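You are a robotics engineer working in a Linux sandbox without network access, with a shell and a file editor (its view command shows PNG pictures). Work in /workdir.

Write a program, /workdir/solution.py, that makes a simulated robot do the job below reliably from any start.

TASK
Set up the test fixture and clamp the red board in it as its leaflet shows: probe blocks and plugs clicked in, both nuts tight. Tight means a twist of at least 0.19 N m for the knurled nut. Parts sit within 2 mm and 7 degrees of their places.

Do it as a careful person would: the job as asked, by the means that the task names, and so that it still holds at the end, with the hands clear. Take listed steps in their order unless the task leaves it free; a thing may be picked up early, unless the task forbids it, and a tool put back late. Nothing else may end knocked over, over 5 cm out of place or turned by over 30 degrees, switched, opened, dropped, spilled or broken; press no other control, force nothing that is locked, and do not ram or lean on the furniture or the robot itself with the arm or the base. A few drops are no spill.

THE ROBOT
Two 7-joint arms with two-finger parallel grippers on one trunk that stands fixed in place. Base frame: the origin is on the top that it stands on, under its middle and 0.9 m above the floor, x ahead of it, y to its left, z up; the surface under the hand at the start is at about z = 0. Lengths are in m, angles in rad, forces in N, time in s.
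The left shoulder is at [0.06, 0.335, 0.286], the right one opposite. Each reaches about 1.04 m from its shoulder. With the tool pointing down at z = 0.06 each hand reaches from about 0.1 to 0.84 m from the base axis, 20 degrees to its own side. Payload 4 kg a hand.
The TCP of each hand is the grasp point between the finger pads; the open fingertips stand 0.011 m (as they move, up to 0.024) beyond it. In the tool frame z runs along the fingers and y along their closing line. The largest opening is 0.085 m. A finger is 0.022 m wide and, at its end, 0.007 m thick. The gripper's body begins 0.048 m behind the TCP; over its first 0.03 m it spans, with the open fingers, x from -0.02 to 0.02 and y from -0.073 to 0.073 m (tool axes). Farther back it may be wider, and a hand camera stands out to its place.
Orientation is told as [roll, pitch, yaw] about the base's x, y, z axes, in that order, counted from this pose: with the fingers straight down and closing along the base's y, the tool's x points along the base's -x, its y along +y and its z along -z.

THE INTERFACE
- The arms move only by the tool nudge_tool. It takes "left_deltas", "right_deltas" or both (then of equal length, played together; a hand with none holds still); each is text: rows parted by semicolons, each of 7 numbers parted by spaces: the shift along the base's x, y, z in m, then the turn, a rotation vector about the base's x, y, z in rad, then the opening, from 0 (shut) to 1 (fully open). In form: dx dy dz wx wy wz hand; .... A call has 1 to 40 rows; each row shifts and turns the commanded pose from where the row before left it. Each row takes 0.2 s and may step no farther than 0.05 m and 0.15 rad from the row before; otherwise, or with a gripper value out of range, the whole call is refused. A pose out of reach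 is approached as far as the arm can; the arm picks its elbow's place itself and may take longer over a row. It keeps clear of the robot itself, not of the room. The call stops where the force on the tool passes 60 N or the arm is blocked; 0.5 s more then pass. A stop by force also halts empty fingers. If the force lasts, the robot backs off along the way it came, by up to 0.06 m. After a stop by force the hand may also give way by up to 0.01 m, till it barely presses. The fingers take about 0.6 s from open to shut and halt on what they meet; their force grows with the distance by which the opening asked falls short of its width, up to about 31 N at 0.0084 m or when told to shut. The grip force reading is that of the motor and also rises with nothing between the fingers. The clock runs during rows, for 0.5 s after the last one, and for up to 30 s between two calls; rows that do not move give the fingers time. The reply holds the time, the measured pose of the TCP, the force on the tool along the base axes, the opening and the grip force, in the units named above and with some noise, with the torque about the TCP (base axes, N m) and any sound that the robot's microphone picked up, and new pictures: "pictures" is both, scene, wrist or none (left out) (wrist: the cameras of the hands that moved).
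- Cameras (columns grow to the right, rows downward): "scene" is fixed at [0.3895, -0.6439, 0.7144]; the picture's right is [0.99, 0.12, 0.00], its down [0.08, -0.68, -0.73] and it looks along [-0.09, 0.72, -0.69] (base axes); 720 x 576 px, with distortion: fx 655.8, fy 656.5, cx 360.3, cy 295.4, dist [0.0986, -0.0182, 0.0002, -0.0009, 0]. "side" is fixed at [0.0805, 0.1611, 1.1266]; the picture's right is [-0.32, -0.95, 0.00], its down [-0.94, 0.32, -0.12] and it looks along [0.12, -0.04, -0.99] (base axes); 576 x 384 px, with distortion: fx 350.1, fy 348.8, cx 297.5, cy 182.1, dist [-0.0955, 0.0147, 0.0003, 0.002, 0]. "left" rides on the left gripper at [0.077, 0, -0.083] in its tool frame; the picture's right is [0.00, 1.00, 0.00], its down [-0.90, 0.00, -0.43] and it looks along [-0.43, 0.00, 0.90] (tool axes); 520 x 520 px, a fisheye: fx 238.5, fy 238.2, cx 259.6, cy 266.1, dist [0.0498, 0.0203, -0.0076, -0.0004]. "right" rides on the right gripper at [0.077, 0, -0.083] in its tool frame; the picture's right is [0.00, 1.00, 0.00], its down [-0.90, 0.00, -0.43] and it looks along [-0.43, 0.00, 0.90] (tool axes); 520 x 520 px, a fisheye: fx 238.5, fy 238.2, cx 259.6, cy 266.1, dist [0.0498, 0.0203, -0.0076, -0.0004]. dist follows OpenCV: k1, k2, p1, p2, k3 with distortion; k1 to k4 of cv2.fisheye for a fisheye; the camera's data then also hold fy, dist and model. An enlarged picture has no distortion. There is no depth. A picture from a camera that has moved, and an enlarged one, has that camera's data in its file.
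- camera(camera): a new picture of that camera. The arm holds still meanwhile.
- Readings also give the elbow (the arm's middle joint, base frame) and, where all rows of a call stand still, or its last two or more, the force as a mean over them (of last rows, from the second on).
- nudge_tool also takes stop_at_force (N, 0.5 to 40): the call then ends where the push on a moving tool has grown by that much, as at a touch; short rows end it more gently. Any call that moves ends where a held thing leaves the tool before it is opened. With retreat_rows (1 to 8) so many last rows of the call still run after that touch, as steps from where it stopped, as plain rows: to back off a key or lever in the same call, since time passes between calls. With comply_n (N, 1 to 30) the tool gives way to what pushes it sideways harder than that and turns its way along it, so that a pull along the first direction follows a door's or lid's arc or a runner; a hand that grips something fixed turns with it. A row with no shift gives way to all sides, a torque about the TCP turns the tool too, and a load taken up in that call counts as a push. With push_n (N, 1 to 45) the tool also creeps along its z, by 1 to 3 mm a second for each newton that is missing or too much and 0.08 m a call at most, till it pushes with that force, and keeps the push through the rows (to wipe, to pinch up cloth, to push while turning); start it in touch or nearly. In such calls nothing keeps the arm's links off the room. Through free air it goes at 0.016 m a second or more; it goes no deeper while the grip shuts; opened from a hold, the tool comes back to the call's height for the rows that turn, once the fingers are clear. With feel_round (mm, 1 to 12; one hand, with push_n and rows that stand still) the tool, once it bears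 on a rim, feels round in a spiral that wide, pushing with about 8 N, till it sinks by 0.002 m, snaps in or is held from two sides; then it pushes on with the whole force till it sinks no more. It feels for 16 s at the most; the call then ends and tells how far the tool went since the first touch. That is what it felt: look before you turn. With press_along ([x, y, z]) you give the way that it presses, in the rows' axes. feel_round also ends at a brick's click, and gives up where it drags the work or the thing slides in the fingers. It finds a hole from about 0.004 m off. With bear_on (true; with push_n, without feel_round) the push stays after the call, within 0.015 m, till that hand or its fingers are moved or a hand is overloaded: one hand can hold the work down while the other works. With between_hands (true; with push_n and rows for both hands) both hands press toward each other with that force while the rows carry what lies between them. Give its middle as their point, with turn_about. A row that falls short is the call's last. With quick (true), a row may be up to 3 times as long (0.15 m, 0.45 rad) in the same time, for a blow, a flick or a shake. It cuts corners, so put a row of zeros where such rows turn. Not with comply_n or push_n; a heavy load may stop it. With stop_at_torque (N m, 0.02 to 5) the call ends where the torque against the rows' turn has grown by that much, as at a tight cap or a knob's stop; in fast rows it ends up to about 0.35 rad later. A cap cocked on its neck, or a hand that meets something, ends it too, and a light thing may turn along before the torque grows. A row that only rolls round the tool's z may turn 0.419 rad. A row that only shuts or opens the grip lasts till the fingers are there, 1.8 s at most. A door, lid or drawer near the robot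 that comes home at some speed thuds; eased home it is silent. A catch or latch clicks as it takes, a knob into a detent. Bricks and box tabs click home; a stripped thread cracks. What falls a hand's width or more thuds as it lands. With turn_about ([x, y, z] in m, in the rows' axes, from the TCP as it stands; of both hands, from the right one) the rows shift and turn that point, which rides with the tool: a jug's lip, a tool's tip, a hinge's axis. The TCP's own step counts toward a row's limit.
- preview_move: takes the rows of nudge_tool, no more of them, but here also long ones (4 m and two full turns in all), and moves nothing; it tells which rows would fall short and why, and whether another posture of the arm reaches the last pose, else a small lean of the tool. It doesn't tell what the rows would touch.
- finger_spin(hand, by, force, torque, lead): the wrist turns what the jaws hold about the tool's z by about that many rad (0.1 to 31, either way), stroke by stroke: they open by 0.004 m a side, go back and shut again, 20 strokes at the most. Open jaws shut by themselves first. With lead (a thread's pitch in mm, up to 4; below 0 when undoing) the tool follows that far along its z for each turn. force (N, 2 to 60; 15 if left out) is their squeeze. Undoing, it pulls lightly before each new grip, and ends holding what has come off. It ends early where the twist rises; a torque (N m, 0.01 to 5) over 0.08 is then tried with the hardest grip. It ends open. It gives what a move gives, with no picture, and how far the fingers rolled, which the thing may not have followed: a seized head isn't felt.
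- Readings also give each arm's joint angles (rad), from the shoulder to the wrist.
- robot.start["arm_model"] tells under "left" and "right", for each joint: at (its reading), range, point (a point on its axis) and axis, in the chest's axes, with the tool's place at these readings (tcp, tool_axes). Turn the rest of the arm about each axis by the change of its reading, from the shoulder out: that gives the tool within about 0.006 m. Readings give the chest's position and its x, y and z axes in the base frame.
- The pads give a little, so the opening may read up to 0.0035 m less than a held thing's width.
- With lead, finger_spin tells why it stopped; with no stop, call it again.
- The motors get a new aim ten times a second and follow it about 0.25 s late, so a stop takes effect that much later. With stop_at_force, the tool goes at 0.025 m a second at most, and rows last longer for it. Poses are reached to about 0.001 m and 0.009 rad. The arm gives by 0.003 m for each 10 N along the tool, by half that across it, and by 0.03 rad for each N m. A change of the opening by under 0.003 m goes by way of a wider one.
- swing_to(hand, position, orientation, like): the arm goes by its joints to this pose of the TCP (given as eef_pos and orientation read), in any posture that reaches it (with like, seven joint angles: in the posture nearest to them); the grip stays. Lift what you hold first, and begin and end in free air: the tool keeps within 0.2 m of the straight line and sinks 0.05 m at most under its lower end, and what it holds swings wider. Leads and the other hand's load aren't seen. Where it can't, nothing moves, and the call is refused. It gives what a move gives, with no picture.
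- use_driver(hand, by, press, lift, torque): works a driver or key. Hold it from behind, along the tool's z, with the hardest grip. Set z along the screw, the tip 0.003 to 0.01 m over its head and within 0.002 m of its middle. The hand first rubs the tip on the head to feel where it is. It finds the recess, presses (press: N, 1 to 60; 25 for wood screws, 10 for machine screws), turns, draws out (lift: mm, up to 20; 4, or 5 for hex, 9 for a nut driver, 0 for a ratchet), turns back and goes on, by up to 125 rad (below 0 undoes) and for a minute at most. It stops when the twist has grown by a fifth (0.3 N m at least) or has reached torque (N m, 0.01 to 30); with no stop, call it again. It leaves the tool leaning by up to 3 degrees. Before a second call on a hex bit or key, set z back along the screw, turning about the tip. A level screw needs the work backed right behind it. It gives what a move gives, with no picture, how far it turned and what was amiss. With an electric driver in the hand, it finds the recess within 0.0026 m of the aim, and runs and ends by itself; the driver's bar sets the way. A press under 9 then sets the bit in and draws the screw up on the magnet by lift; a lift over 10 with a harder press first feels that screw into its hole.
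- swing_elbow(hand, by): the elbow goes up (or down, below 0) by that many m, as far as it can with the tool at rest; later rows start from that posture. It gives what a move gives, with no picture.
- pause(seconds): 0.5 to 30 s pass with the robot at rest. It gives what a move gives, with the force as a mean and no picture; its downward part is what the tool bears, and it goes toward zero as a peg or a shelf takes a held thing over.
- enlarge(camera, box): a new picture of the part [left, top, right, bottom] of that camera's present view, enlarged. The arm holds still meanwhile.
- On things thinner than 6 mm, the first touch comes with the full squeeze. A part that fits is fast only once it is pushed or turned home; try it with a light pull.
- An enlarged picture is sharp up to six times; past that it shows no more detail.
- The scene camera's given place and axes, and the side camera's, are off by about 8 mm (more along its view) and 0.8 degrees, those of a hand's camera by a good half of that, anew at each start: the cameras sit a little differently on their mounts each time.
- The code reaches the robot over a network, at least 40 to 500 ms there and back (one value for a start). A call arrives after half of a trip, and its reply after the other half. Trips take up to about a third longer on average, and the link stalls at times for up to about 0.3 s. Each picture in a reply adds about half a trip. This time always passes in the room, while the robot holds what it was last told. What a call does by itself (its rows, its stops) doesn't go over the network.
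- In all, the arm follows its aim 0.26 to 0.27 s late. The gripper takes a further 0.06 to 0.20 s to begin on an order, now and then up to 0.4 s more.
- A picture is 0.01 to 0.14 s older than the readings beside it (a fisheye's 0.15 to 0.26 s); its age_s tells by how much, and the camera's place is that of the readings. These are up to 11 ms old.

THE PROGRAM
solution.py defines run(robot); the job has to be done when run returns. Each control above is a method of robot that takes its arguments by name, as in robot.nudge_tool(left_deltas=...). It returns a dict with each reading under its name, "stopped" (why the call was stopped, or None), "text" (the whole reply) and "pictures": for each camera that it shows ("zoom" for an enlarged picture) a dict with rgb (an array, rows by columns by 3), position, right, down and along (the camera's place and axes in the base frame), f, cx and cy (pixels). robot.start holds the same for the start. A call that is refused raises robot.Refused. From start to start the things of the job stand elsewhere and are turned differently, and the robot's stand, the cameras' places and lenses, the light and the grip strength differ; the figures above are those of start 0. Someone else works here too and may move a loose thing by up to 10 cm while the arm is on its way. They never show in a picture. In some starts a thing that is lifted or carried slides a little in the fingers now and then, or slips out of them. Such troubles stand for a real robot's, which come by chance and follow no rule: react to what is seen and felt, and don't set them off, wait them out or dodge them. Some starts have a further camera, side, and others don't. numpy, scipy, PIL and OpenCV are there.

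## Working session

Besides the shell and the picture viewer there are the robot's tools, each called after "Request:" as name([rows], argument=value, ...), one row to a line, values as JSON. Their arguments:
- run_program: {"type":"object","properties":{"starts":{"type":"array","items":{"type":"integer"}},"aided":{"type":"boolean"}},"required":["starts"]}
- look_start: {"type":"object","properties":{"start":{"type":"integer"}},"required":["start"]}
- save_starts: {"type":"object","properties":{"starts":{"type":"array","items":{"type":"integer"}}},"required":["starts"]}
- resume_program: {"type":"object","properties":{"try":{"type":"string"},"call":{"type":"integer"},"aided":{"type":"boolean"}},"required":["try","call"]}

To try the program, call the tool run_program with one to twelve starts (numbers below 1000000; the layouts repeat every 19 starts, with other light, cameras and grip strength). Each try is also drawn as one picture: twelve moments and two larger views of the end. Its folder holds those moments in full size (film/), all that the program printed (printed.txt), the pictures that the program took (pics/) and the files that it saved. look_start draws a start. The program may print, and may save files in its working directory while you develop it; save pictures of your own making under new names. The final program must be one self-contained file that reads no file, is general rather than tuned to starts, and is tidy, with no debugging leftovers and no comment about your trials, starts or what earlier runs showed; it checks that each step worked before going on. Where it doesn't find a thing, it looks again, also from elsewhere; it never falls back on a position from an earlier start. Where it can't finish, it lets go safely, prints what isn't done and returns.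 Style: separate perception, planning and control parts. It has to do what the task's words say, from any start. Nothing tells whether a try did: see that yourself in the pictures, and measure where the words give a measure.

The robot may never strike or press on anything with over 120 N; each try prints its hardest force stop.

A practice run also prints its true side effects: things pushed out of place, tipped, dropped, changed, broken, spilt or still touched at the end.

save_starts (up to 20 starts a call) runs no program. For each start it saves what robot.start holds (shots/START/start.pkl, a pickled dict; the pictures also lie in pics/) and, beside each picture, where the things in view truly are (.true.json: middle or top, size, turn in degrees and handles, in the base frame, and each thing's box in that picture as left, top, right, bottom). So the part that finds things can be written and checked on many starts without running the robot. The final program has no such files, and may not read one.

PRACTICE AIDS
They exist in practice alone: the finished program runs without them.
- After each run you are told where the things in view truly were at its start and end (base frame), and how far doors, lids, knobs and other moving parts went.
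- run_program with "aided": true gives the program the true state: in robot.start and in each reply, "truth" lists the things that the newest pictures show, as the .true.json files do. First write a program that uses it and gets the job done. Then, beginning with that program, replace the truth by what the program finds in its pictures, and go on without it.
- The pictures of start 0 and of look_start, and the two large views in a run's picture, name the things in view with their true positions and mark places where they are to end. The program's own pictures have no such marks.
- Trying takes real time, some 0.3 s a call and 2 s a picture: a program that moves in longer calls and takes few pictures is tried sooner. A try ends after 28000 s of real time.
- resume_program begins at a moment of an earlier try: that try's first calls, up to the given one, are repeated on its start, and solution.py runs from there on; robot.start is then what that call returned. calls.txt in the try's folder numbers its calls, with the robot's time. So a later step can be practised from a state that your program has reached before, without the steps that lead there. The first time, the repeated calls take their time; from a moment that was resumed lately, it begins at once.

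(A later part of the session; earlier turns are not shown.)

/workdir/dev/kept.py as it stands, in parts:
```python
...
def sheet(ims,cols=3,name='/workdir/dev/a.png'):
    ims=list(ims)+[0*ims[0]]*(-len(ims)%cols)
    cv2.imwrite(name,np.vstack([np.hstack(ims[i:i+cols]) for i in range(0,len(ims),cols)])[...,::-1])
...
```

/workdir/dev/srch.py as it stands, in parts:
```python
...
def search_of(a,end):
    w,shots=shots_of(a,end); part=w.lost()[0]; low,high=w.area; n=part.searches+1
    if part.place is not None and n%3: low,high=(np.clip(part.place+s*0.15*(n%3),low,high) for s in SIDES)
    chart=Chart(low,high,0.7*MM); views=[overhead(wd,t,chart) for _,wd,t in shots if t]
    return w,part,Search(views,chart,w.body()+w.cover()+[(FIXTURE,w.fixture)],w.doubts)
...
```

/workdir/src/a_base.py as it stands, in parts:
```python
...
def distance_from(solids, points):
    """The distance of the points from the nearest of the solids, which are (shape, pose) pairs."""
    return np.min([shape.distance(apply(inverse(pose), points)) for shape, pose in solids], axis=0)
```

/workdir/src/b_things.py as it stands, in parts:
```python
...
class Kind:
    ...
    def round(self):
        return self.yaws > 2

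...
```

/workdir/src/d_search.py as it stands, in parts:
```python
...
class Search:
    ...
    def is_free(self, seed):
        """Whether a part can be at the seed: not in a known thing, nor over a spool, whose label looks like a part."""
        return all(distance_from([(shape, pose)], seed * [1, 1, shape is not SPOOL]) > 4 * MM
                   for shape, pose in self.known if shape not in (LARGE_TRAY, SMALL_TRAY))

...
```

```bash
cd /workdir && cat src/g_job.py
```

```text
# ======================================================================================================================
# The job
# ======================================================================================================================

class Job:
    """Surveys the bench and fits the parts in the leaflet's order, checking each step."""

    GOES = 28

    def __init__(self, robot):
        self.hands = [Hand(robot, side) for side in ("left", "right")]
        self.busy, self.eyes = self.hands[1], []
        spotted = spot_fixture([hand.lens for hand in self.hands])
        if spotted.score < SURE:
            spotted = max(spotted, spot_fixture([View(robot.start["pictures"]["scene"])]), key=lambda fit: fit.score)
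        self.world = World([hand.arm for hand in self.hands], spotted.pose)

    # ---- moving about

    def other(self, hand):
        return self.hands[hand is self.hands[0]]

    def travel(self, hand, goal):
        """Takes the hand to the goal by a clear route: the other arm makes way or, if it cannot, is gone round."""
        for round_other in (False, True):
            solids = self.world.solids(hand.arm) + (self.other(hand).solids() if round_other else [])
            way = hand.arm.route(hand.pose, goal, hand.balls(), solids)
            if way is not None and self.make_way(hand, way, 0.04) > 0.005:
                break
        else:
            raise Trouble(f"there is no clear route for the {hand.side} hand")
        self.busy = hand
        if not hand.play(way, still=2):
            raise Trouble(f"the {hand.side} hand was stopped on its way")

    def make_way(self, busy, way, margin):
        """Parks the idle arm, unless it keeps the margin from the busy arm's way already.  Returns the clearance."""
        def clearance(solids):
            return min(margin + 0.04, 0.05 * busy.arm.room(way, balls, solids).min())

        idle, balls = self.other(busy), busy.balls()
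        balls[:, 4] = 0.05
        present = clearance(idle.solids())
        if present < margin:
            parks, solids = self.world.parks[idle.arm], self.world.solids(idle.arm)
            gains = np.array([clearance(idle.arm.solids(park)) - 0.002 * idle.effort(park) for park in parks]) - present
            gains -= idle.arm.cost(parks, idle.balls(), solids) / 50
            for k in np.argsort(-gains)[:(gains > 0.005).sum()]:
                route = idle.arm.route(idle.pose, parks[k], idle.balls(), solids + busy.solids())
                if route is not None and idle.play(route):
                    break
        return clearance(idle.solids())

    # ---- looking round

    def scan(self, low, high):
        """Takes the hands high over the bench between two corners.  Yields each lookout's hand, wide view and tiles."""
        places, choices, body = Chart(low, high, 0.035).points().reshape(-1, 3), [], self.world.body()
        for hand in self.hands:
            poses = hand.arm.aloft(np.arange(-1.34, 1.6, 0.22), (0.41, 0.48), (-2.2, -1.5, -0.7, 0.7, 1.5, 2.2))
            free = hand.arm.room(poses, hand_balls(FULL_OPENING), self.world.solids(hand.arm))
            choices += [(hand, pose) for pose in poses[free > 1.5]]
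        chosen = choose_lookouts(np.array([pose for _, pose in choices]), places, body, 3, self.eyes)
        while chosen:
            chosen.sort(key=lambda k: choices[k][0].effort(choices[k][1]) + 9 * (choices[k][0] is not self.busy))
            hand, pose = choices[chosen.pop(0)]
            hand.opening = FULL_OPENING
            self.eyes.append((pose @ CAMERA)[:3, 3])
            try:
                self.travel(hand, pose)
            except Trouble:
                continue
            cover = body + self.other(hand).solids()
            wide = hand.picture(None, cover)
            wide.white = bench_white(wide.rgb)
            yield hand, wide, hand.tiles(places[sight(pose, places, body) > 0], cover)

    def survey(self):
        """Looks over the whole bench: finds the fixture, how the cameras sit, the furnishings and the parts."""
        for _ in range(3):
            world, shots, closeups = self.world, [], ([], [])
            for hand, wide, tiles in self.scan(*world.area):
                shots.append((hand, wide, tiles))
                closeups[self.hands.index(hand)].append(hand.look(around(FIXTURE, world.fixture, 0.02), wide.cover))
            mounts, world.fixture, count = calibrate(closeups, world.fixture)
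            if count >= 2:
                break
            self.world = World(world.arms, spot_fixture([wide for _, wide, _ in shots]).pose)
        else:
            raise Trouble("the fixture was not found")
        for hand, mount in zip(self.hands, mounts):
            hand.mount = mount
        for hand, wide, tiles in shots:
            for view in (wide, *tiles):
                view.pose = view.given @ hand.mount
        world.furnishings = find_furnishings([wide for _, wide, _ in shots], world.middle, world.fixture)
        self.find_parts(shots, *world.area)
        for hand in (self.busy, self.other(self.busy)):
            with contextlib.suppress(Trouble):
                if not self.calibrate(hand):
                    self.find_fixture(hand)
                    self.calibrate(hand)

    def find_parts(self, shots, low, high):
        world, chart = self.world, Chart(low, high, 0.7 * MM)
        views = [overhead(wide, tiles, chart) for _, wide, tiles in shots]
        search = Search(views, chart, world.body() + world.cover() + [(FIXTURE, world.fixture)], world.doubts)
        world.note(search.find(world.lost()))

    def search(self, part):
        """Looks for a lost part: in turn round the place where it was, farther from there, and all over the bench."""
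        low, high = self.world.area
        part.searches += 1
        if part.place is not None and part.searches % 3:
            low, high = (np.clip(part.place + a * 0.15 * (part.searches % 3), low, high) for a in SIDES)
        shots = list(self.scan(low, high))
        if shots:
            self.find_parts(shots, low, high)
        if part.pose is None:
            raise Trouble("it was not found")

    def circle(self, hand, points, distances, cover):
        """Views of the points from these distances, each from another side."""
        hand.opening, views, taken = FULL_OPENING, [], []
        for distance in distances:
            poses, costs = viewpoints(hand.arm, points.mean(0), distance, self.world.solids(hand.arm))
            costs += 0.1 * np.abs(hand.arm.joints(poses)[1][:, 4] - hand.arm.joints(hand.pose[None])[1][0, 4])
            costs -= [min([1.1] + [gap(pose, before)[1] for before in taken]) for pose in poses]
            for k in np.argsort(costs)[:min(4, np.isfinite(costs).sum())]:
                with contextlib.suppress(Trouble):
                    self.travel(hand, poses[k])
                    views.append(hand.look(points, cover))
                    taken.append(hand.pose)
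                    break
        if not views:
            raise Trouble(f"the {hand.side} hand cannot get a close look")
        return views

    def calibrate(self, hand):
        """Looks at the bare fixture to learn exactly how the hand's camera sits on its mount.  Tells whether it did."""
        world = self.world
        views = self.circle(hand, around(FIXTURE, world.fixture, 0.01), (0.33, 0.24, 0.3, 0.24, 0.27), world.known_parts())
        mounts, fixture, count = calibrate([views], world.fixture)
        if count >= 3:
            hand.mount, world.fixture = mounts[0], fixture
        return count >= 3

    def find_fixture(self, hand):
        """Looks down from high up for a fixture that may have been moved."""
        world = self.world
        self.travel(hand, shifted(hand.pose, max(0, 0.22 - hand.pose[2, 3]) * Z))
        pose = sought([hand.picture()], FIXTURE, world.fixture, grid(0.13, 0.006), 0.006, np.arange(-12, 13) * 0.05)
        fit = fit_fixture([hand.look(around(FIXTURE, pose, 0.02), hand.load())], pose, 0.01)
        if fit.score > (LIKELY + SURE) / 2:
            world.fixture = levelled(fit.pose)

    # ---- the steps for one part

    def inspect(self, hand, part, transfer, margin):
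        """Views of a part with this margin, from beside and then from above its grip."""
        world, hover = self.world, shifted(transfer.pick, HOVER * Z)
        hand.opening, views = transfer.grip.opening, []
        steps = np.array([0.02 * Z + turn(Z * k * np.pi / 6) @ X * size for size in (0.07, 0.035) for k in range(12)])
        asides = np.array([shifted(hover, step) for step in steps])
        costs = hand.arm.cost(asides, hand_balls(hand.opening), world.solids(hand.arm))
        costs += (unit(steps) @ hover[:3, 0]).clip(0) - 30 * length_of(steps)
        for pose in [asides[costs.argmin()]] * int(np.isfinite(costs.min())) + [hover]:
            self.travel(hand, pose)
            views.append(hand.look(around(part.kind.shape, part.pose, margin), world.cover(part)))
        return views

    def measure(self, part, views):
        """Notes how a part lies in the views."""
        world, views = self.world, [view.behind(FIXTURE, self.world.fixture) for view in views]
        fit = confirm(views, *part.sort, part.pose)
        for rival in world.rivals(part) if fit.score else []:
            seen = fit_instead(views, *rival.sort, part.kind, fit)
            if seen and seen.score > rival.standard:
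                rival.pose, fit.score = seen.pose, 0.0
                break
        if fit.score < 0.36:
            world.doubt(part)
            raise Trouble("it is not where it was")
        part.pose, part.place, part.searches = fit.pose, fit.pose[:3, 3], 0
        sunk = distance_from(world.things(part), apply(fit.pose, part.kind.shape.hull)).min() < -3 * MM
        unclear = sunk or fit.score < part.standard or tilt(fit.pose) > 0.3
        part.vague = unclear and not lies_flat(part.kind, fit.pose) and not world.in_place(part)

    def reconsider(self, part):
        """Looks closely at a part that seems to lie where it cannot be gripped.  Returns a transfer for it."""
        world, points = self.world, around(part.kind.shape, part.pose, 0.02)
        hand = min(self.hands, key=lambda hand: length_of(hand.arm.shoulder - points[0]))
        self.measure(part, self.circle(hand, points, (0.2, 0.2), world.cover(part)))
        transfer = world.plan(part, hand.arm)
        if transfer is None:
            world.doubt(part)
            raise Trouble("there is no way to grip it")
        return transfer

    def follow_fixture(self, views):
        """Notes where the fixture stands in close views, and tells whether they show it."""
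        seen = fit_fixture(views, self.world.fixture, 0.01)
        if seen.score > LIKELY:
            self.world.fixture = levelled(seen.pose)
        return seen.score > LIKELY

    def sits(self, part, views):
        """Whether the views show the part in its seat."""
        world = self.world
        self.follow_fixture([view.behind(part.kind.shape, world.seat(part)) for view in views])
        fit = fit_seated([view.behind(FIXTURE, world.fixture) for view in views], part.kind, world.seat(part))
        beside, _, angle = part.misfit(inverse(world.fixture) @ fit.pose)
        return fit.score > 0.42 and beside < 1.8 * MM and angle < 0.07

    def take(self, hand, part, grip):
        """Comes down on a part and grips it."""
        pick = part.pose @ grip.tool
        hand.go(shifted(pick, 0.025 * Z), 0.02)
        if not hand.settle(pick, stop_at_force=6) and gap(hand.pose, pick)[0] > 3 * MM:
            if len(part.failed_grips) % 3 == 0:
                self.world.doubt(part)
            raise Trouble("the fingers met something")
        hand.grip(0)
        if hand.holds(0):
            self.world.doubt(part)
        if not hand.holds(grip.width):
            raise Trouble("the fingers missed it")
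        in_hand = shifted(inverse(grip.tool), apply(inverse(hand.pose), pick[:3, 3]) * [1, 0, 1])
        hand.held, hand.gripped = (part.kind.shape, in_hand), grip.width
        part.pose, part.vague, part.fast = None, False, False

    def aim(self, hand, part, goal):
        """The tool's pose in which the held part is at the goal, which is given in the fixture's frame; or None."""
        world, [(shape, expected)] = self.world, hand.load()
        wide = hand.look(around(shape, world.seat(part), 0.06), world.known_parts() + hand.load())
        if not self.follow_fixture([wide]):
            self.find_fixture(hand)
            return None
        close = hand.look(around(shape, expected, 0.012), world.things())
        held = fit_held(close, part.kind, hand.pose @ hand.held[1], hand.pose)
        if held.score < part.standard:
            raise Trouble("it does not sit between the fingers as it should")
        hand.held = shape, inverse(hand.pose) @ held.pose
        return world.fixture @ goal @ inverse(hand.held[1])

    def drive(self, hand, part, level, feel):
        """Pushes the held part down, feeling round if it does not go straight in.  The hand is at the level when the
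        part is home.  Tells whether it went in as far as a push takes it."""
        def height():
            return (hand.pose[2, 3] - level) / MM - kind.thread

        kind = part.kind
        hand.sounds.clear()
        hand.press(LIGHT_PUSH)
        hand.press(kind.push, feel if height() > 2 else None)
        sunk = height() < min((kind.entry - kind.thread) / 2, 5)
        if not kind.clicks:
            return sunk
        if sunk and "snap" not in hand.sounds:
            hand.press(1.4 * kind.push)
        return "snap" in hand.sounds

    def insert(self, hand, part, transfer):
        """Carries the held part over its seat and pushes it in.  Returns the hand's level for the part being home."""
        world, short = self.world, transfer.grip.short
        goal, entry = shifted(inverse(world.fixture) @ transfer.goal, short * Z), part.kind.entry * MM - short
        for feel in (3, 4, 5):
            self.travel(hand, shifted(world.fixture @ goal @ inverse(hand.held[1]), (entry + STANDOFF) * Z))
            hand.check_hold()
            home = self.aim(hand, part, goal)
            if home is not None:
                hand.settle(shifted(home, (entry + 3 * MM) * Z), stop_at_force=LIGHT_PUSH)
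                hand.check_hold()
                if self.drive(hand, part, home[2, 3], feel):
                    return home[2, 3]
                hand.check_hold()
                hand.go(frame([*hand.pose[:2, 3], home[2, 3] + entry + STANDOFF], hand.pose[:3, :3]), 0.01)
        raise Trouble("it does not go in")

    def let_go(self, hand, part):
        """Opens the fingers and lifts the hand clear."""
        part.pose, hand.held = hand.pose @ hand.held[1], None
        hand.grip(max(hand.opening, hand.gripped + PLAY_TO_LEAVE))
        hand.go(shifted(hand.pose, 0.04 * Z), 0.02)
        hand.raise_elbow()

    def lay_down(self, hand, part, goal):
        """Carries the held part to a goal on the bench."""
        place = goal @ inverse(hand.held[1])
        self.travel(hand, shifted(place, 0.03 * Z))
        hand.check_hold()
        hand.go(shifted(place, 8 * MM * Z), 0.01, stop_at_force=3)
        hand.press(2)
        self.let_go(hand, part)

    def seat(self, hand, part, transfer, level):
        """Seats the held part and checks it.  A level is given if it stands in its seat already."""
        world = self.world
        if level is None or not self.drive(hand, part, level, 2):
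            level = self.insert(hand, part, transfer)
        part.fast = hand.tighten(level) if part.kind.thread else not transfer.grip.short
        self.let_go(hand, part)
        if "pop" in hand.sounds:
            world.loosen(part)
        if part.fast:
            view = hand.look(around(part.kind.shape, world.seat(part), 0.04), world.known_parts(part))
            part.seated = self.sits(part, [view])

    def approach(self, hand, part, transfer):
        """Brings the hand over a part and looks at it closely.  A part that is fast may then prove to be seated."""
        world = self.world
        self.make_way(hand, np.array([transfer.pick, transfer.goal @ transfer.grip.tool]), 0.1)
        at_seat = length_of((part.pose - world.seat(part))[:3, 3]) < 0.015
        views = self.inspect(hand, part, transfer, 0.04 if at_seat else 0.015)
        part.seated = at_seat and self.sits(part, views) and part.fast
        if not part.seated:
            self.measure(part, views)
            beside, above, angle = world.misfit(part)
            part.seated = part.fast and max(beside, above) < 2 * MM and angle < 0.1

    def fit(self, part):
        """One go at a part: it is seated, or laid down for a better grip, or found to lie otherwise than thought."""
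        world = self.world
        if part.pose is None:
            self.search(part)
        transfer = world.plan(part, self.busy.arm) or self.reconsider(part)
        hand, grip = self.hands[world.arms.index(transfer.arm)], transfer.grip
        part.failed_grips.append((hand.arm, transfer.pick))
        self.approach(hand, part, transfer)
        distance, angle = gap(transfer.pick, part.pose @ grip.tool)
        if part.seated or distance > 5 * MM or angle > 0.15 or part.vague and transfer.seating:
            part.failed_grips.pop()
            return
        in_place, above = world.in_place(part), world.misfit(part)[1]
        self.take(hand, part, grip)
        part.failed_grips[-1] = hand.arm, transfer.goal @ grip.tool
        if transfer.seating:
            self.seat(hand, part, transfer, hand.pose[2, 3] - above if in_place else None)
        else:
            self.lay_down(hand, part, transfer.goal)
        part.failed_grips.pop()

    def recover(self, part):
        """After a trouble, lays down what a hand still holds and lifts the hand clear."""
        hand, world = self.busy, self.world
        for goal in world.set_downs(hand.arm, part, hand.pose, hand.held[1], hand.gripped) if hand.carries() else []:
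            if hand.carries():
                with contextlib.suppress(Trouble):
                    self.lay_down(hand, part, goal)
        if hand.carries():
            hand.go(shifted(hand.pose, -hand.pose[2, 3] * Z), 0.01, stop_at_force=3)
            self.let_go(hand, part)
        if hand.held:
            world.lose(part)
            part.place, hand.held = hand.pose[:3, 3], None
        if hand.opening == 0:
            hand.grip(min(hand.width + 0.015, FULL_OPENING))
        if hand.pose[2, 3] < 0.14:
            hand.go(shifted(hand.pose, 0.05 * Z), 0.02)
        hand.raise_elbow()

    def work(self):
        """Fits the parts in their order.  Raises Trouble if one of them cannot be fitted."""
        reasons = {}
        while part := next((part for part in self.world.parts if not part.seated), None):
            if part.goes == self.GOES:
                raise Trouble(f"{part.name}: {reasons.get(part, 'it is not seen in its seat')}")
            part.goes += 1
            try:
                self.fit(part)
            except Trouble as trouble:
                reasons[part] = trouble
                self.recover(part)

    def withdraw(self):
        """Takes both hands up and clear of the work."""
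        for hand in self.hands:
            if hand.pose[2, 3] < 0.2:
                with contextlib.suppress(Trouble):
                    self.travel(hand, shifted(hand.pose, (0.24 - hand.pose[2, 3]) * Z))


def run(robot):
    job = Job(robot)
    try:
        job.survey()
        job.work()
    except Trouble as trouble:
        print(f"Stopped ({trouble}).")
    job.withdraw()
    left = [part.name for part in job.world.parts if not part.seated]
    print(f"Not done: {', '.join(left)}." if left else "Done: the board is clamped in the fixture.")
```

```bash
cd /workdir/dev && cat hooks.py hooks_now.py && cat srch.py t34.py dry.py clicks.py ed.py
```

```text
"""development hooks, exec'd after the program: logging, overlays, checkpoints, truth-based survey"""
import time,pickle,re,sys,os,json,traceback
sys.path[:0]=['/workdir/dev','/workdir']
np.set_printoptions(precision=2,suppress=True,linewidth=170)
_out=open('out.txt','w',buffering=1); _t0=time.time(); _S={'n':0,'t':0,'k':0}
def log(*a): print(f"[{_S['n']} {_S['t']:.0f}s]",*a,file=_out)
def mm(v): return np.round(np.asarray(v)*1000,1)
def dpose(a,b): return f"{mm(a[:3,3]-b[:3,3])} {np.round(np.degrees(turn_vector(a[:3,:3]@b[:3,:3].T)),1)}"
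_plain=re.compile(r"^(t|(left|right)_(eef_pos|orientation|contact_force|torque|grip_width|gripper_force|joint angles|elbow|mean force)|chest \w+|(left|right) joints allow.*):")
class Spy:
    def __init__(s,r): s.r=r; s.start=r.start; s.Refused=r.Refused; s.truth=r.start.get('truth')
    def __getattr__(s,name):
        f=getattr(s.r,name)
        def call(**kw):
            _S['n']+=1
            r=f(**kw); _S['t']=r.get('t',_S['t'])
            if r.get('truth'): s.truth=r['truth']
            if name not in('enlarge','camera'):
                side=kw.get('hand') or ('left' if 'left_deltas' in kw else 'right')
                extra=[l for l in r['text'].split('\n') if not _plain.match(l)]
                o={k:v for k,v in kw.items() if 'deltas' not in k}
                if VERBOSE or extra or r['stopped']:
                    n=kw.get(side+'_deltas','').count(';')+1
                    log('   ',name[:6],side[0],n,o or '',mm(r.get(side+'_eef_pos',0)),'F',r.get(side+'_contact_force'),'w',r.get(side+'_grip_width'),*( [r.get(side+'_joint angles')] if n>6 or extra else []),' | '.join(extra).replace('; the commanded pose is now the measured one',''))
            return r
        return call
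def overlay(tag,views,shape,pose):
    for v in views:
        im=np.clip((v.rgb/255.)**0.7*270,0,255).astype(np.uint8)
        for u in Outline(v,shape,pose).pixels: cv2.circle(im,(int(u[0]*16),int(u[1]*16)),14,(0,255,0),-1,cv2.LINE_AA,4)
        _S['k']+=1; cv2.imwrite(f"o{_S['k']:03d}_{tag}.jpg",im[...,::-1])
def wrap(owner,name,after=None,before=None):
    f=owner[name] if isinstance(owner,dict) else getattr(owner,name)
    def g(*a,**k):
        if before: before(*a,**k)
        r=f(*a,**k)
        if after: after(r,*a,**k)
        return r
    if isinstance(owner,dict): owner[name]=g
    else: setattr(owner,name,g)
G=globals()
exec(open('/workdir/dev/hooks_now.py').read())
VERBOSE=False
KINDS={'plug':PLUG,'nut':NUT,'pin':PIN,'plate':PLATE,'block':BLOCK,'board':BOARD,'sleeve':SLEEVE,'post':POST}
KNAME={v:k for k,v in KINDS.items()}
FURN=[LEAFLET,BIN,SPOOL,LARGE_TRAY,SMALL_TRAY,LEAFLET_STAND,BENCH]
def pack(v):
    return dict(given=v.given,pose=v.pose,focal=v.focal,centre=v.centre,fisheye=v.fisheye,white=v.white,png=cv2.imencode('.png',v.rgb)[1],
                cover=[(s.boxes,s.rounds,p) for s,p in v.cover])
def keep(tag,views,**kw):
    _S['k']+=1; pickle.dump(dict(views=[pack(v) for v in views],n=_S['n'],truth=_S['spy'].truth,**kw),open(f"v{_S['k']:03d}_{tag}.pkl",'wb')); return f"v{_S['k']:03d}"
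def r2(x): return round(float(x),2)
def true_of(kind,pose):
    T=_S['spy'].truth
    if not T: return ''
    T=T['things'] if isinstance(T,dict) else T
    h=apply(pose,kind.shape.hull); m=apply(pose,kind.shape.middle)
    t=min(T,key=lambda t:np.linalg.norm(t['centre']-m)); d=mm(t['centre']-m)
    return f"true{d} t{t['tilt']}" if np.linalg.norm(d)<25 else 'true?'
wrap(G,'calibrate',lambda r,groups,f:log('calib',[(mm(m[:3,3]),mm(turn_vector(m[:3,:3]))) for m in r[0]],dpose(r[1],f),'n',r[2]))
def _conf(r,views,kind,colour,pose):
    log('  confirm',keep('confirm',views,kind=KNAME[kind],colour=colour,pose=pose,fit=r.pose),r2(r.score),dpose(r.pose,pose),'at',mm(apply(r.pose,kind.shape.middle)),'tilt',round(np.degrees(tilt(r.pose))),true_of(kind,r.pose))
wrap(G,'confirm',_conf)
def _held(r,view,kind,pose,tool):
    log('  held',keep('held',[view],kind=KNAME[kind],pose=pose,tool=tool,fit=r.pose),r2(r.score),r.count,dpose(inverse(tool)@r.pose,inverse(tool)@pose),true_of(kind,r.pose))
wrap(G,'fit_held',_held)
def _fix(r,views,pose,reach):
    log('  fixture',keep('fixture',views,pose=pose,fit=r.pose),r2(r.score),r.count,dpose(r.pose,pose))
wrap(G,'fit_fixture',_fix)
def _seated(r,views,kind,seat):
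    log('  seated?',keep('seated',views,kind=KNAME[kind],pose=seat,fit=r.pose),r2(r.score),r.count,dpose(r.pose,seat),true_of(kind,seat))
wrap(G,'fit_seated',_seated)
def _plan(r,world,part,busy):
    if r is None: return log('PLAN',part.name,None)
    log('PLAN',part.name,'LR'[world.arms.index(r.arm)],'seat' if r.seating else 'STAGE',r2(r.cost),'lean',round(np.degrees(np.arccos(-r.pick[2,2]))),round(np.degrees(np.arccos(-(r.goal@r.grip.tool)[2,2]))),'w',mm(r.grip.width),'short',mm(r.grip.short),f'real {time.time()-_t0:.0f}')
wrap(World,'plan',_plan)
def _drive0(job,hand,part,level,feel): _S['d0']=hand.pose; _S['h']=[]
wrap(Hand,'press',lambda r,hand,force,feel=None:_S.setdefault('h',[]).append(hand.pose[2,3]))
wrap(Job,'drive',lambda r,job,hand,part,level,feel:log('  drive',r,'heights',mm(np.array([_S['d0'][2,3]]+_S['h'])-level),'moved',dpose(hand.pose,_S['d0'])),_drive0)
wrap(Job,'take',lambda r,job,hand,part,grip:log('  took w',mm(hand.width),'of',mm(grip.width),mm((hand.held[1]-inverse(grip.tool))[:3,3])))
wrap(World,'note',lambda r,world,s:log('NOTE',' '.join(f"{x.sort[1]}-{KNAME[x.sort[0]]}:{r2(x.belief)}" for x in s if x.belief<0.5 or len(s)<5),'n',len(s),'lost',[p.name for p in world.lost()]))
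_tinit=Trouble.__init__
def _trouble(self,*a): _tinit(self,*a); log('TROUBLE',*a)
Trouble.__init__=_trouble
def checkpoint(job,part):
    w=job.world
    d=dict(fixture=w.fixture,middle=w.middle,area=w.area,doubts=w.doubts,eyes=job.eyes,busy=job.hands.index(job.busy),
           furn=[(FURN.index(s),p) for s,p in w.furnishings],parts=[{k:getattr(p,k) for k in('pose','place','vague','fast','seated','searches')} for p in w.parts],
           hands=[{k:getattr(h,k) for k in('mount','opening','gripped','pose','elbow','width')} for h in job.hands])
    pickle.dump(d,open(f"ck{_S['n']}.pkl",'wb'))
wrap(Job,'fit',lambda r,job,part:log('SEATED' if part.seated else 'again',part.name),checkpoint)
NUT_TEST=False
def _after_work(r,job):
    w=job.world
    checkpoint(job,None)
    for part in [p for p in w.parts if p.kind is NUT]*NUT_TEST:
        part.pose=w.seat(part); part.failed_grips=[]; tr=w.plan(part,job.busy.arm); hand=job.hands[w.arms.index(tr.arm)]
        job.make_way(hand,np.array([tr.pick]),0.1); job.sits(part,job.inspect(hand,part,tr,0.04)); part.pose=w.seat(part)
        job.take(hand,part,tr.grip); log('NUT TEST',part.name)
        def nut_yaw():
            hand.picture(); T=_S['spy'].truth
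            if not T: return None
            T=T['things'] if isinstance(T,dict) else T
            t=min(T,key=lambda t:np.linalg.norm(t['centre']-hand.pose[:3,3])); return t['yaw'],[t['yaw'] for t in T if 'fixture' in t['name']]
        rows=[f"start {nut_yaw()}"]
        for tq in (0.3,0.3,0.4,0.5,0.6,0.75):
            r=hand.read(hand.robot.finger_spin(hand=hand.side,by=3,lead=1,torque=tq)); hand.opening=hand.width
            rows.append(f"{tq}: {nut_yaw()} {'asked' if 'torque asked' in r['text'] else 'NOT'}")
            if 'crack' in r['text'] or 'torque asked' not in r['text']: break
        log('NUT ROLL',' '.join(rows))
        job.let_go(hand,part)
wrap(Job,'work',_after_work)
def _last_look(r,job):
    try: job.circle(job.busy,around(FIXTURE,job.world.fixture,0.01),[0.3],[])
    except Trouble: pass
wrap(Job,'withdraw',_last_look)
DROPS=0.3
_play=Hand.play; _dropped=set(); _rng=[]
wrap(Job,'fit',None,lambda job,part:_S.update(part=part))
def _drop_play(hand,poses,still=0,**options):
    part=_S.get('part')
    if not _rng: _rng.append(np.random.default_rng(int(abs(hand.lens.rgb.sum()))))
    if DROPS and hand.held and len(poses)>6 and not options and part not in _dropped:
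        _dropped.add(part)
        if _rng[0].random()<DROPS:
            k=int(_rng[0].integers(2,min(len(poses)-2,36))); rows=[]
            for j,(a,b) in enumerate(zip([hand.pose,*poses],poses[:k+3])):
                rows.append(" ".join(f"{v:.5f}" for v in (*(b-a)[:3,3],*turn_vector(b[:3,:3]@a[:3,:3].T),0 if j<k else (hand.gripped+0.012)/FULL_OPENING)))
            log('DROP',part.name,k,len(poses),mm(poses[k][:3,3]))
            hand.read(hand.robot.nudge_tool(**{hand.side+'_deltas':'; '.join(rows)})); hand.grip(0); return False
    return _play(hand,poses,still,**options)
Hand.play=_drop_play
_run=run
def run(robot):
    spy=_S['spy']=Spy(robot)
    try:
        if RESUME:
            folder=os.path.dirname(RESUME); ck=pickle.load(open(RESUME,'rb')); _S['n']=int(re.findall(r'ck(\d+)',RESUME)[0])
            spy.start=pickle.load(open(folder+'/start.pkl','rb')); pickle.dump(spy.start,open('start.pkl','wb'))
            def survey(job):
                w=job.world; r=spy.pause(seconds=0.5)
                w.fixture,w.middle,w.area,w.doubts,job.eyes,job.busy=ck['fixture'],ck['middle'],ck['area'],ck['doubts'],ck['eyes'],job.hands[ck['busy']]
                w.furnishings=[(FURN[k],p) for k,p in ck['furn']]
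                for p,d in zip(w.parts,ck['parts']): p.__dict__.update(d)
                for h,d in zip(job.hands,ck['hands']): h.__dict__.update(d); h.read(r)
            Job.survey=survey
        else: pickle.dump(dict(robot.start),open('start.pkl','wb'))
        _run(spy)
    except Exception: log(traceback.format_exc()); print('EXCEPTION')
    log('END',f'real {time.time()-_t0:.0f}')
"""replays a search from a try's pictures: srch.py 025_117:429 451"""
from ckw import *
import json,sys,os,time
def shots_of(a,end):
    run,k=a.split(':'); folder=f'/workdir/runs/{run.replace("_","_start")}'; w,ck=world_at(a)
    calls=[(int(l.split()[0]),l.split()[3]) for l in open(folder+'/calls.txt')]; calls=[c for c in calls if c[1] in('camera','enlarge')]
    pics=sorted((f for f in os.listdir(folder+'/pics') if f.endswith('png') and not f.startswith('000')),key=lambda f:int(f.split('_')[0]))
    assert len(pics)==len(calls),(len(pics),len(calls))
    st=pickle.load(open(folder+'/start.pkl','rb')); shots=[]
    for (n,_),f in zip(calls,pics):
        if not int(k)<n<=end: continue
        j=json.load(open(f'{folder}/pics/{f[:-3]}json')); j['rgb']=cv2.imread(f'{folder}/pics/{f}')[...,::-1].copy()
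        if 'zoom' not in f: side=f.split('_')[1][:-4]; mount=ck['hands'][side=='right']['mount']
        elif not shots: continue
        v=View(j,mount,w.body(),bench_white(st['pictures'][side]['rgb'])); v.cover.append((fingers(FULL_OPENING),v.given@inverse(CAMERA)))
        if 'zoom' not in f: v.white=bench_white(v.rgb); shots.append((side,v,[]))
        else: shots[-1][2].append(v)
    return w,shots
def search_of(a,end):
    w,shots=shots_of(a,end); part=w.lost()[0]; low,high=w.area; n=part.searches+1
    if part.place is not None and n%3: low,high=(np.clip(part.place+s*0.15*(n%3),low,high) for s in SIDES)
    chart=Chart(low,high,0.7*MM); views=[overhead(wd,t,chart) for _,wd,t in shots if t]
    return w,part,Search(views,chart,w.body()+w.cover()+[(FIXTURE,w.fixture)],w.doubts)
if __name__=='__main__':
    for arg in sys.argv[1:]:
        a,end=arg.rsplit(':',1); w,part,S=search_of(a,int(end)); print(arg,part.name,'place',mm(part.place),len(S.views)); t0=time.time()
        import lib
        _rec=lib.recognise
        def rec(views,kind,colour,seed):
            f=_rec(views,kind,colour,seed); print('   seed',mm(seed),len(views),'fit',round(f.score,2),f.count,'/',len(kind.shape.points),mm(apply(f.pose,kind.shape.middle)),'tilt',round(np.degrees(tilt(f.pose))),'yaw',round(np.degrees(heading(f.pose[:3,0]))),'credit',round(S.credit(f,kind),2)); return f
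        lib.recognise=rec; found=S.find([part]); lib.recognise=_rec
        print('  ->',[(round(s.belief,2),mm(apply(s.pose,part.kind.shape.middle))) for s in found],f'{time.time()-t0:.0f}s')
    sheet([cv2.resize(np.clip(v.rgb*(220/v.white),0,255).astype(np.uint8),(400,400)) for v in S.views][:6])
from dry import *
import sys
job=job_at(sys.argv[1]); part=next(p for p in job.world.parts if not p.seated)
_r0=Arm.route; seen=[]
def _r(arm,start,goal,balls,solids):
    r=_r0(arm,start,goal,balls,solids)
    if r is None and not seen:
        seen.append(1); b=np.c_[balls[:,:4],balls[:,4].clip(0.025)]
        print('start',worst(arm,start[None],b,solids),arm.state(start),arm.strain(start[None]),'goal',worst(arm,goal[None],b,solids),arm.state(goal))
        up=np.array([shifted(start,k*0.02*Z) for k in range(10)]); print([worst(arm,p[None],b,solids) for p in up],arm.strain(up))
        P=arm.path(arm.ascent(start,0.2,0)); print(mm(P[:,:3,3]),[worst(arm,p[None],b,solids) for p in P])
    return r
Arm.route=_r
print(*do_part(job,part,1)[:3],sep='\n')
"""a dry job: the real planning and sequencing on an ideal robot (development only)"""
from ckw import *
import time
LOG=[]
class DryHand(Hand):
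    def __init__(s,side,arm,pose):
        s.side,s.arm,s.pose=side,arm,pose; s.elbow=arm.elbows(pose[None])[0]; s.opening=s.width=FULL_OPENING; s.held=None; s.gripped=0; s.sounds=set(); s.report=''; s.rows=0
    def play(s,poses,still=0,**o):
        if len(poses):
            P=np.array(poses); st=s.arm.strain(P); s.rows+=len(P)
            if st.max()>=1: LOG.append(f"STRAIN {s.side} {st.max():.2f}@{st.argmax()}/{len(P)} {np.round(s.arm.joints(P[[st.argmax()]])[1][0],2)}")
            s.pose=P[-1]; s.elbow=s.arm.elbows(P[-1:])[0]
        if s.opening: s.width=s.opening
        return True
    def look(s,*a): return s.pose
    def holds(s,w): return w>0
    def raise_elbow(s): pass
    def tighten(s,level): return True
    def press(s,force,feel=None): s.pose=shifted(s.pose,-0.008*Z)
class DryJob(Job):
    def __init__(s,world,poses,busy=1):
        s.world=world; s.hands=[DryHand(n,a,p) for n,a,p in zip(('left','right'),world.arms,poses)]; s.busy=s.hands[busy]; s.eyes=[]
    def measure(s,part,views): part.vague=False
    def sits(s,part,views): return part.fast
    def take(s,hand,part,grip): super().take(hand,part,grip); hand.width=grip.width
    def aim(s,hand,part,goal): return s.world.fixture@goal@inverse(hand.held[1])
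    def drive(s,hand,part,level,feel): hand.pose=frame([*hand.pose[:2,3],level],hand.pose[:3,:3]); return True
    def search(s,part): raise Trouble('LOST')
_ti=Trouble.__init__
def _t(self,*a): _ti(self,*a); LOG.append(a[0])
Trouble.__init__=_t
_plan=World.plan
def _p(w,part,busy):
    r=_plan(w,part,busy); LOG.append('none' if r is None else f"{'LR'[w.arms.index(r.arm)]}{'' if r.seating else '>'}{r.cost:.1f}/{np.degrees(np.arccos(-r.pick[2,2])):.0f}/{np.degrees(np.arccos(-(r.goal@r.grip.tool)[2,2])):.0f}"); return r
World.plan=_p
def do_part(job,part,goes=6):
    LOG.clear()
    for _ in range(goes):
        part.goes+=1
        try: job.fit(part)
        except Trouble: job.recover(part)
        if part.seated or part.pose is None: break
    return list(LOG)
def job_at(a):
    w,ck=world_at(a); return DryJob(w,[h['pose'] for h in ck['hands']],ck['busy'])
if __name__=='__main__':
    import sys
    for a in sys.argv[1:]:
        job=job_at(a); part=next(p for p in job.world.parts if not p.seated); t0=time.time()
        _mw=Job.make_way
        def mw(s,busy,way,margin):
            r=_mw(s,busy,way,margin)
            if r<0.01:
                idle=s.other(busy); b=busy.balls(); b[:,4]=0.05
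                LOG.append(f"way {r:.3f} idle {np.round(idle.arm.state(idle.pose),2)} {[round(float(0.05*busy.arm.room(way,b,[x]).min()),3) for x in idle.solids()]}")
            return r
        DryJob.make_way=mw
        print(a,part.name,*do_part(job,part,3),part.seated,f'{time.time()-t0:.0f}s',sep='\n  ')
_route=Arm.route
def _r(arm,start,goal,balls,solids):
    r=_route(arm,start,goal,balls,solids)
    if r is None:
        b=np.c_[balls[:,:4],balls[:,4].clip(0.025)]; rows=[]; tight=arm.room(np.array([start,goal]),b,solids)
        for height in (0.1,0.17,0.27):
            up,down=(arm.state(shifted(pose,Z*max(0.025*np.clip(1-free,0,1),height-pose[2,3]))) for pose,free in zip((start,goal),tight))
            P=arm.path([arm.state(start),up,down,arm.state(goal)]); rows.append(f"{worst(arm,P,b,solids)} s{arm.strain(P).max():.1f}@{arm.strain(P).argmax()}")
        LOG.append(f"\n     #{mm(start[:3,3]).astype(int)}->{mm(goal[:3,3]).astype(int)} {tight} {rows}")
    return r
Arm.route=_r
import glob,re,collections,sys
R=collections.defaultdict(list)
for f in sorted(f for r in sys.argv[1:] for f in glob.glob(f'/workdir/runs/{r}_*/out.txt')):
    cur=None
    for l in open(f):
        m=re.search(r'PLAN (.*) ([LR]) (seat|STAGE) \S+ lean (\d+) (\d+) w (\S+)',l)
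        if 'PLAN' in l:
            if cur and cur['ev']: R[cur['key']].append(cur['ev'])
            cur=dict(key=(m[1].split()[-1],int(m[5])//5*5,m[6][:2]),ev='') if m and m[3]=='seat' and re.search('block|plug',m[1]) else None; push=0
        elif cur:
            if 'heard' in l:
                for s in re.findall('snap|pop',l):
                    p=re.search(r"'push_n': ([\d.]+)",l); cur['ev']+=('P' if s=='pop' else 'a' if not p else {6:'l',25:'m',35:'h'}[int(float(p[1]))])
            if 'drive' in l:
                h=re.search(r'heights \[\s*(\S+)',l); cur['ev']+=('+' if 'True' in l else '-')
                if h and float(h[1])<4: cur['ev']+='*'
    if cur and cur['ev']: R[cur['key']].append(cur['ev'])
for k in sorted(R): print(k,len(R[k]),dict(collections.Counter(R[k]).most_common()))
def sub(f,a,b,n=1):
    f='/workdir/src/'+f if '/' not in f else f
    s=open(f).read(); assert s.count(a)==n,(f,a,s.count(a)); open(f,'w').write(s.replace(a,b))
def block(f,start,end,new):
    """replaces from the line that begins with start up to (not including) the one that begins with end"""
    f='/workdir/src/'+f; s=open(f).read(); assert s.count(start)==1,(start,s.count(start)); i=s.index(start); j=s.index(end,i+1) if end else len(s)
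    open(f,'w').write(s[:i]+new+s[j:])
```

```bash
cd /workdir; python3 dev/clicks.py 023 025 | head -60
```

```text
('block', 0, '15') 26 {'m+': 14, 'l+': 11, 'a-*Pl+': 1}
('block', 0, '29') 2 {'l+': 1, 'm+': 1}
('block', 5, '15') 11 {'m+': 6, '-*Pm+': 2, 'm+P': 1, 'a-*---': 1, 'l+': 1}
('block', 5, '29') 6 {'m+': 3, 'l+': 1, '-*Pm+': 1, 'a-*Ph+': 1}
('block', 15, '15') 10 {'m+': 2, 'l+': 1, 'a-*P--h+P': 1, '-*Ph+P': 1, 'l+*P': 1, 'a-*Pm+': 1, 'a-*P--l+P': 1, '-*Pl+*': 1, '-*P---': 1}
('block', 15, '29') 5 {'m+': 2, 'h+PP': 1, 'l+*': 1, '-*Pm+': 1}
('block', 25, '29') 1 {'m+': 1}
('block', 35, '29') 1 {'m+': 1}
('plug', 0, '14') 9 {'m+': 9}
('plug', 0, '34') 1 {'m+': 1}
('plug', 5, '14') 2 {'m+': 2}
('plug', 15, '14') 5 {'m+': 5}
('plug', 25, '14') 2 {'-*Pm+': 1, '-*P---': 1}
('plug', 25, '34') 1 {'m+': 1}
('plug', 45, '34') 1 {'m+': 1}
```

```bash
cd /workdir/dev && cat ckw.py lib.py | head -60; OMP_NUM_THREADS=1 python3 srch.py 025_117:429:451 025_117:451:496 025_117:496:553 2>&1 | tail -30
```

```text
"""worlds from checkpoints (development only)"""
from kept import *
FURN=[LEAFLET,BIN,SPOOL,LARGE_TRAY,SMALL_TRAY,LEAFLET_STAND,BENCH]
def arms_of(st):
    out=[]
    for side in('left','right'):
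        a,b=st['arm_model'][side]['point'][:2]; out.append(Arm(np.array(st['chest position'])+[a[0],a[1],b[2]]))
    return out
def world_at(a):
    run,k=a.split(':'); folder=f'/workdir/runs/{run.replace("_","_start")}'
    ck=pickle.load(open(f'{folder}/ck{k}.pkl','rb')); st=pickle.load(open(folder+'/start.pkl','rb'))
    w=World(arms_of(st),ck['fixture']); w.middle,w.area,w.doubts=ck['middle'],ck['area'],ck['doubts']; w.furnishings=[(FURN[k],p) for k,p in ck['furn']]
    for p,d in zip(w.parts,ck['parts']): p.__dict__.update(d)
    return w,ck
def name_of(shape):
    return next((k for k,v in globals().items() if v is shape and k.isupper()),None) or next((k for k,v in KN.items() if v.shape is shape),'?')
def worst(arm,poses,balls,solids):
    r=[(arm.room(poses,balls,[s]),name_of(s[0])) for s in solids]; f,n=min(r,key=lambda x:x[0].min()); return f"{n} {f.min():.2f}@{f.argmin()}/{len(poses)}"
"""loads the src files into one namespace (development only)"""
import glob,sys
sys.path[:0]=['/workdir/dev','/workdir']
for _f in sorted(glob.glob('/workdir/src/*.py')): exec(compile(open(_f).read(),_f,'exec'))
025_117:429:451 red board place [310.2 200.1 169. ] 5
  -> [] 0s
025_117:451:496 red board place [310.2 200.1 169. ] 8
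  -> [] 0s
025_117:496:553 red board place [310.2 200.1 169. ] 8
  -> [] 0s
```

```bash
cd /workdir/dev && cat > t35.py <<'E'
from srch import *
for arg in sys.argv[1:]:
    a,end=arg.rsplit(':',1); w,part,S=search_of(a,int(end))
    seeds=S.seeds('red',0.04)
    print(arg,[(round(float(v),3),mm(s).astype(int).tolist(),S.is_free(s),round(float(distance_from(S.known,s))*1000)) for v,s in seeds[:6]])
sheet([cv2.resize(np.clip(v.rgb*(220/v.white),0,255).astype(np.uint8),(400,400)) for v in S.views][:6])
E
OMP_NUM_THREADS=1 python3 t35.py 025_117:496:553 025_117:451:496 025_117:429:451
```

```text
025_117:496:553 [(0.116, [278, 141, 30], False, 4), (0.016, [234, -226, 30], False, -2)]
025_117:451:496 [(0.144, [287, 143, 24], False, 0)]
025_117:429:451 [(0.111, [282, 140, 24], False, 0), (0.109, [330, 184, 30], False, 1)]
```

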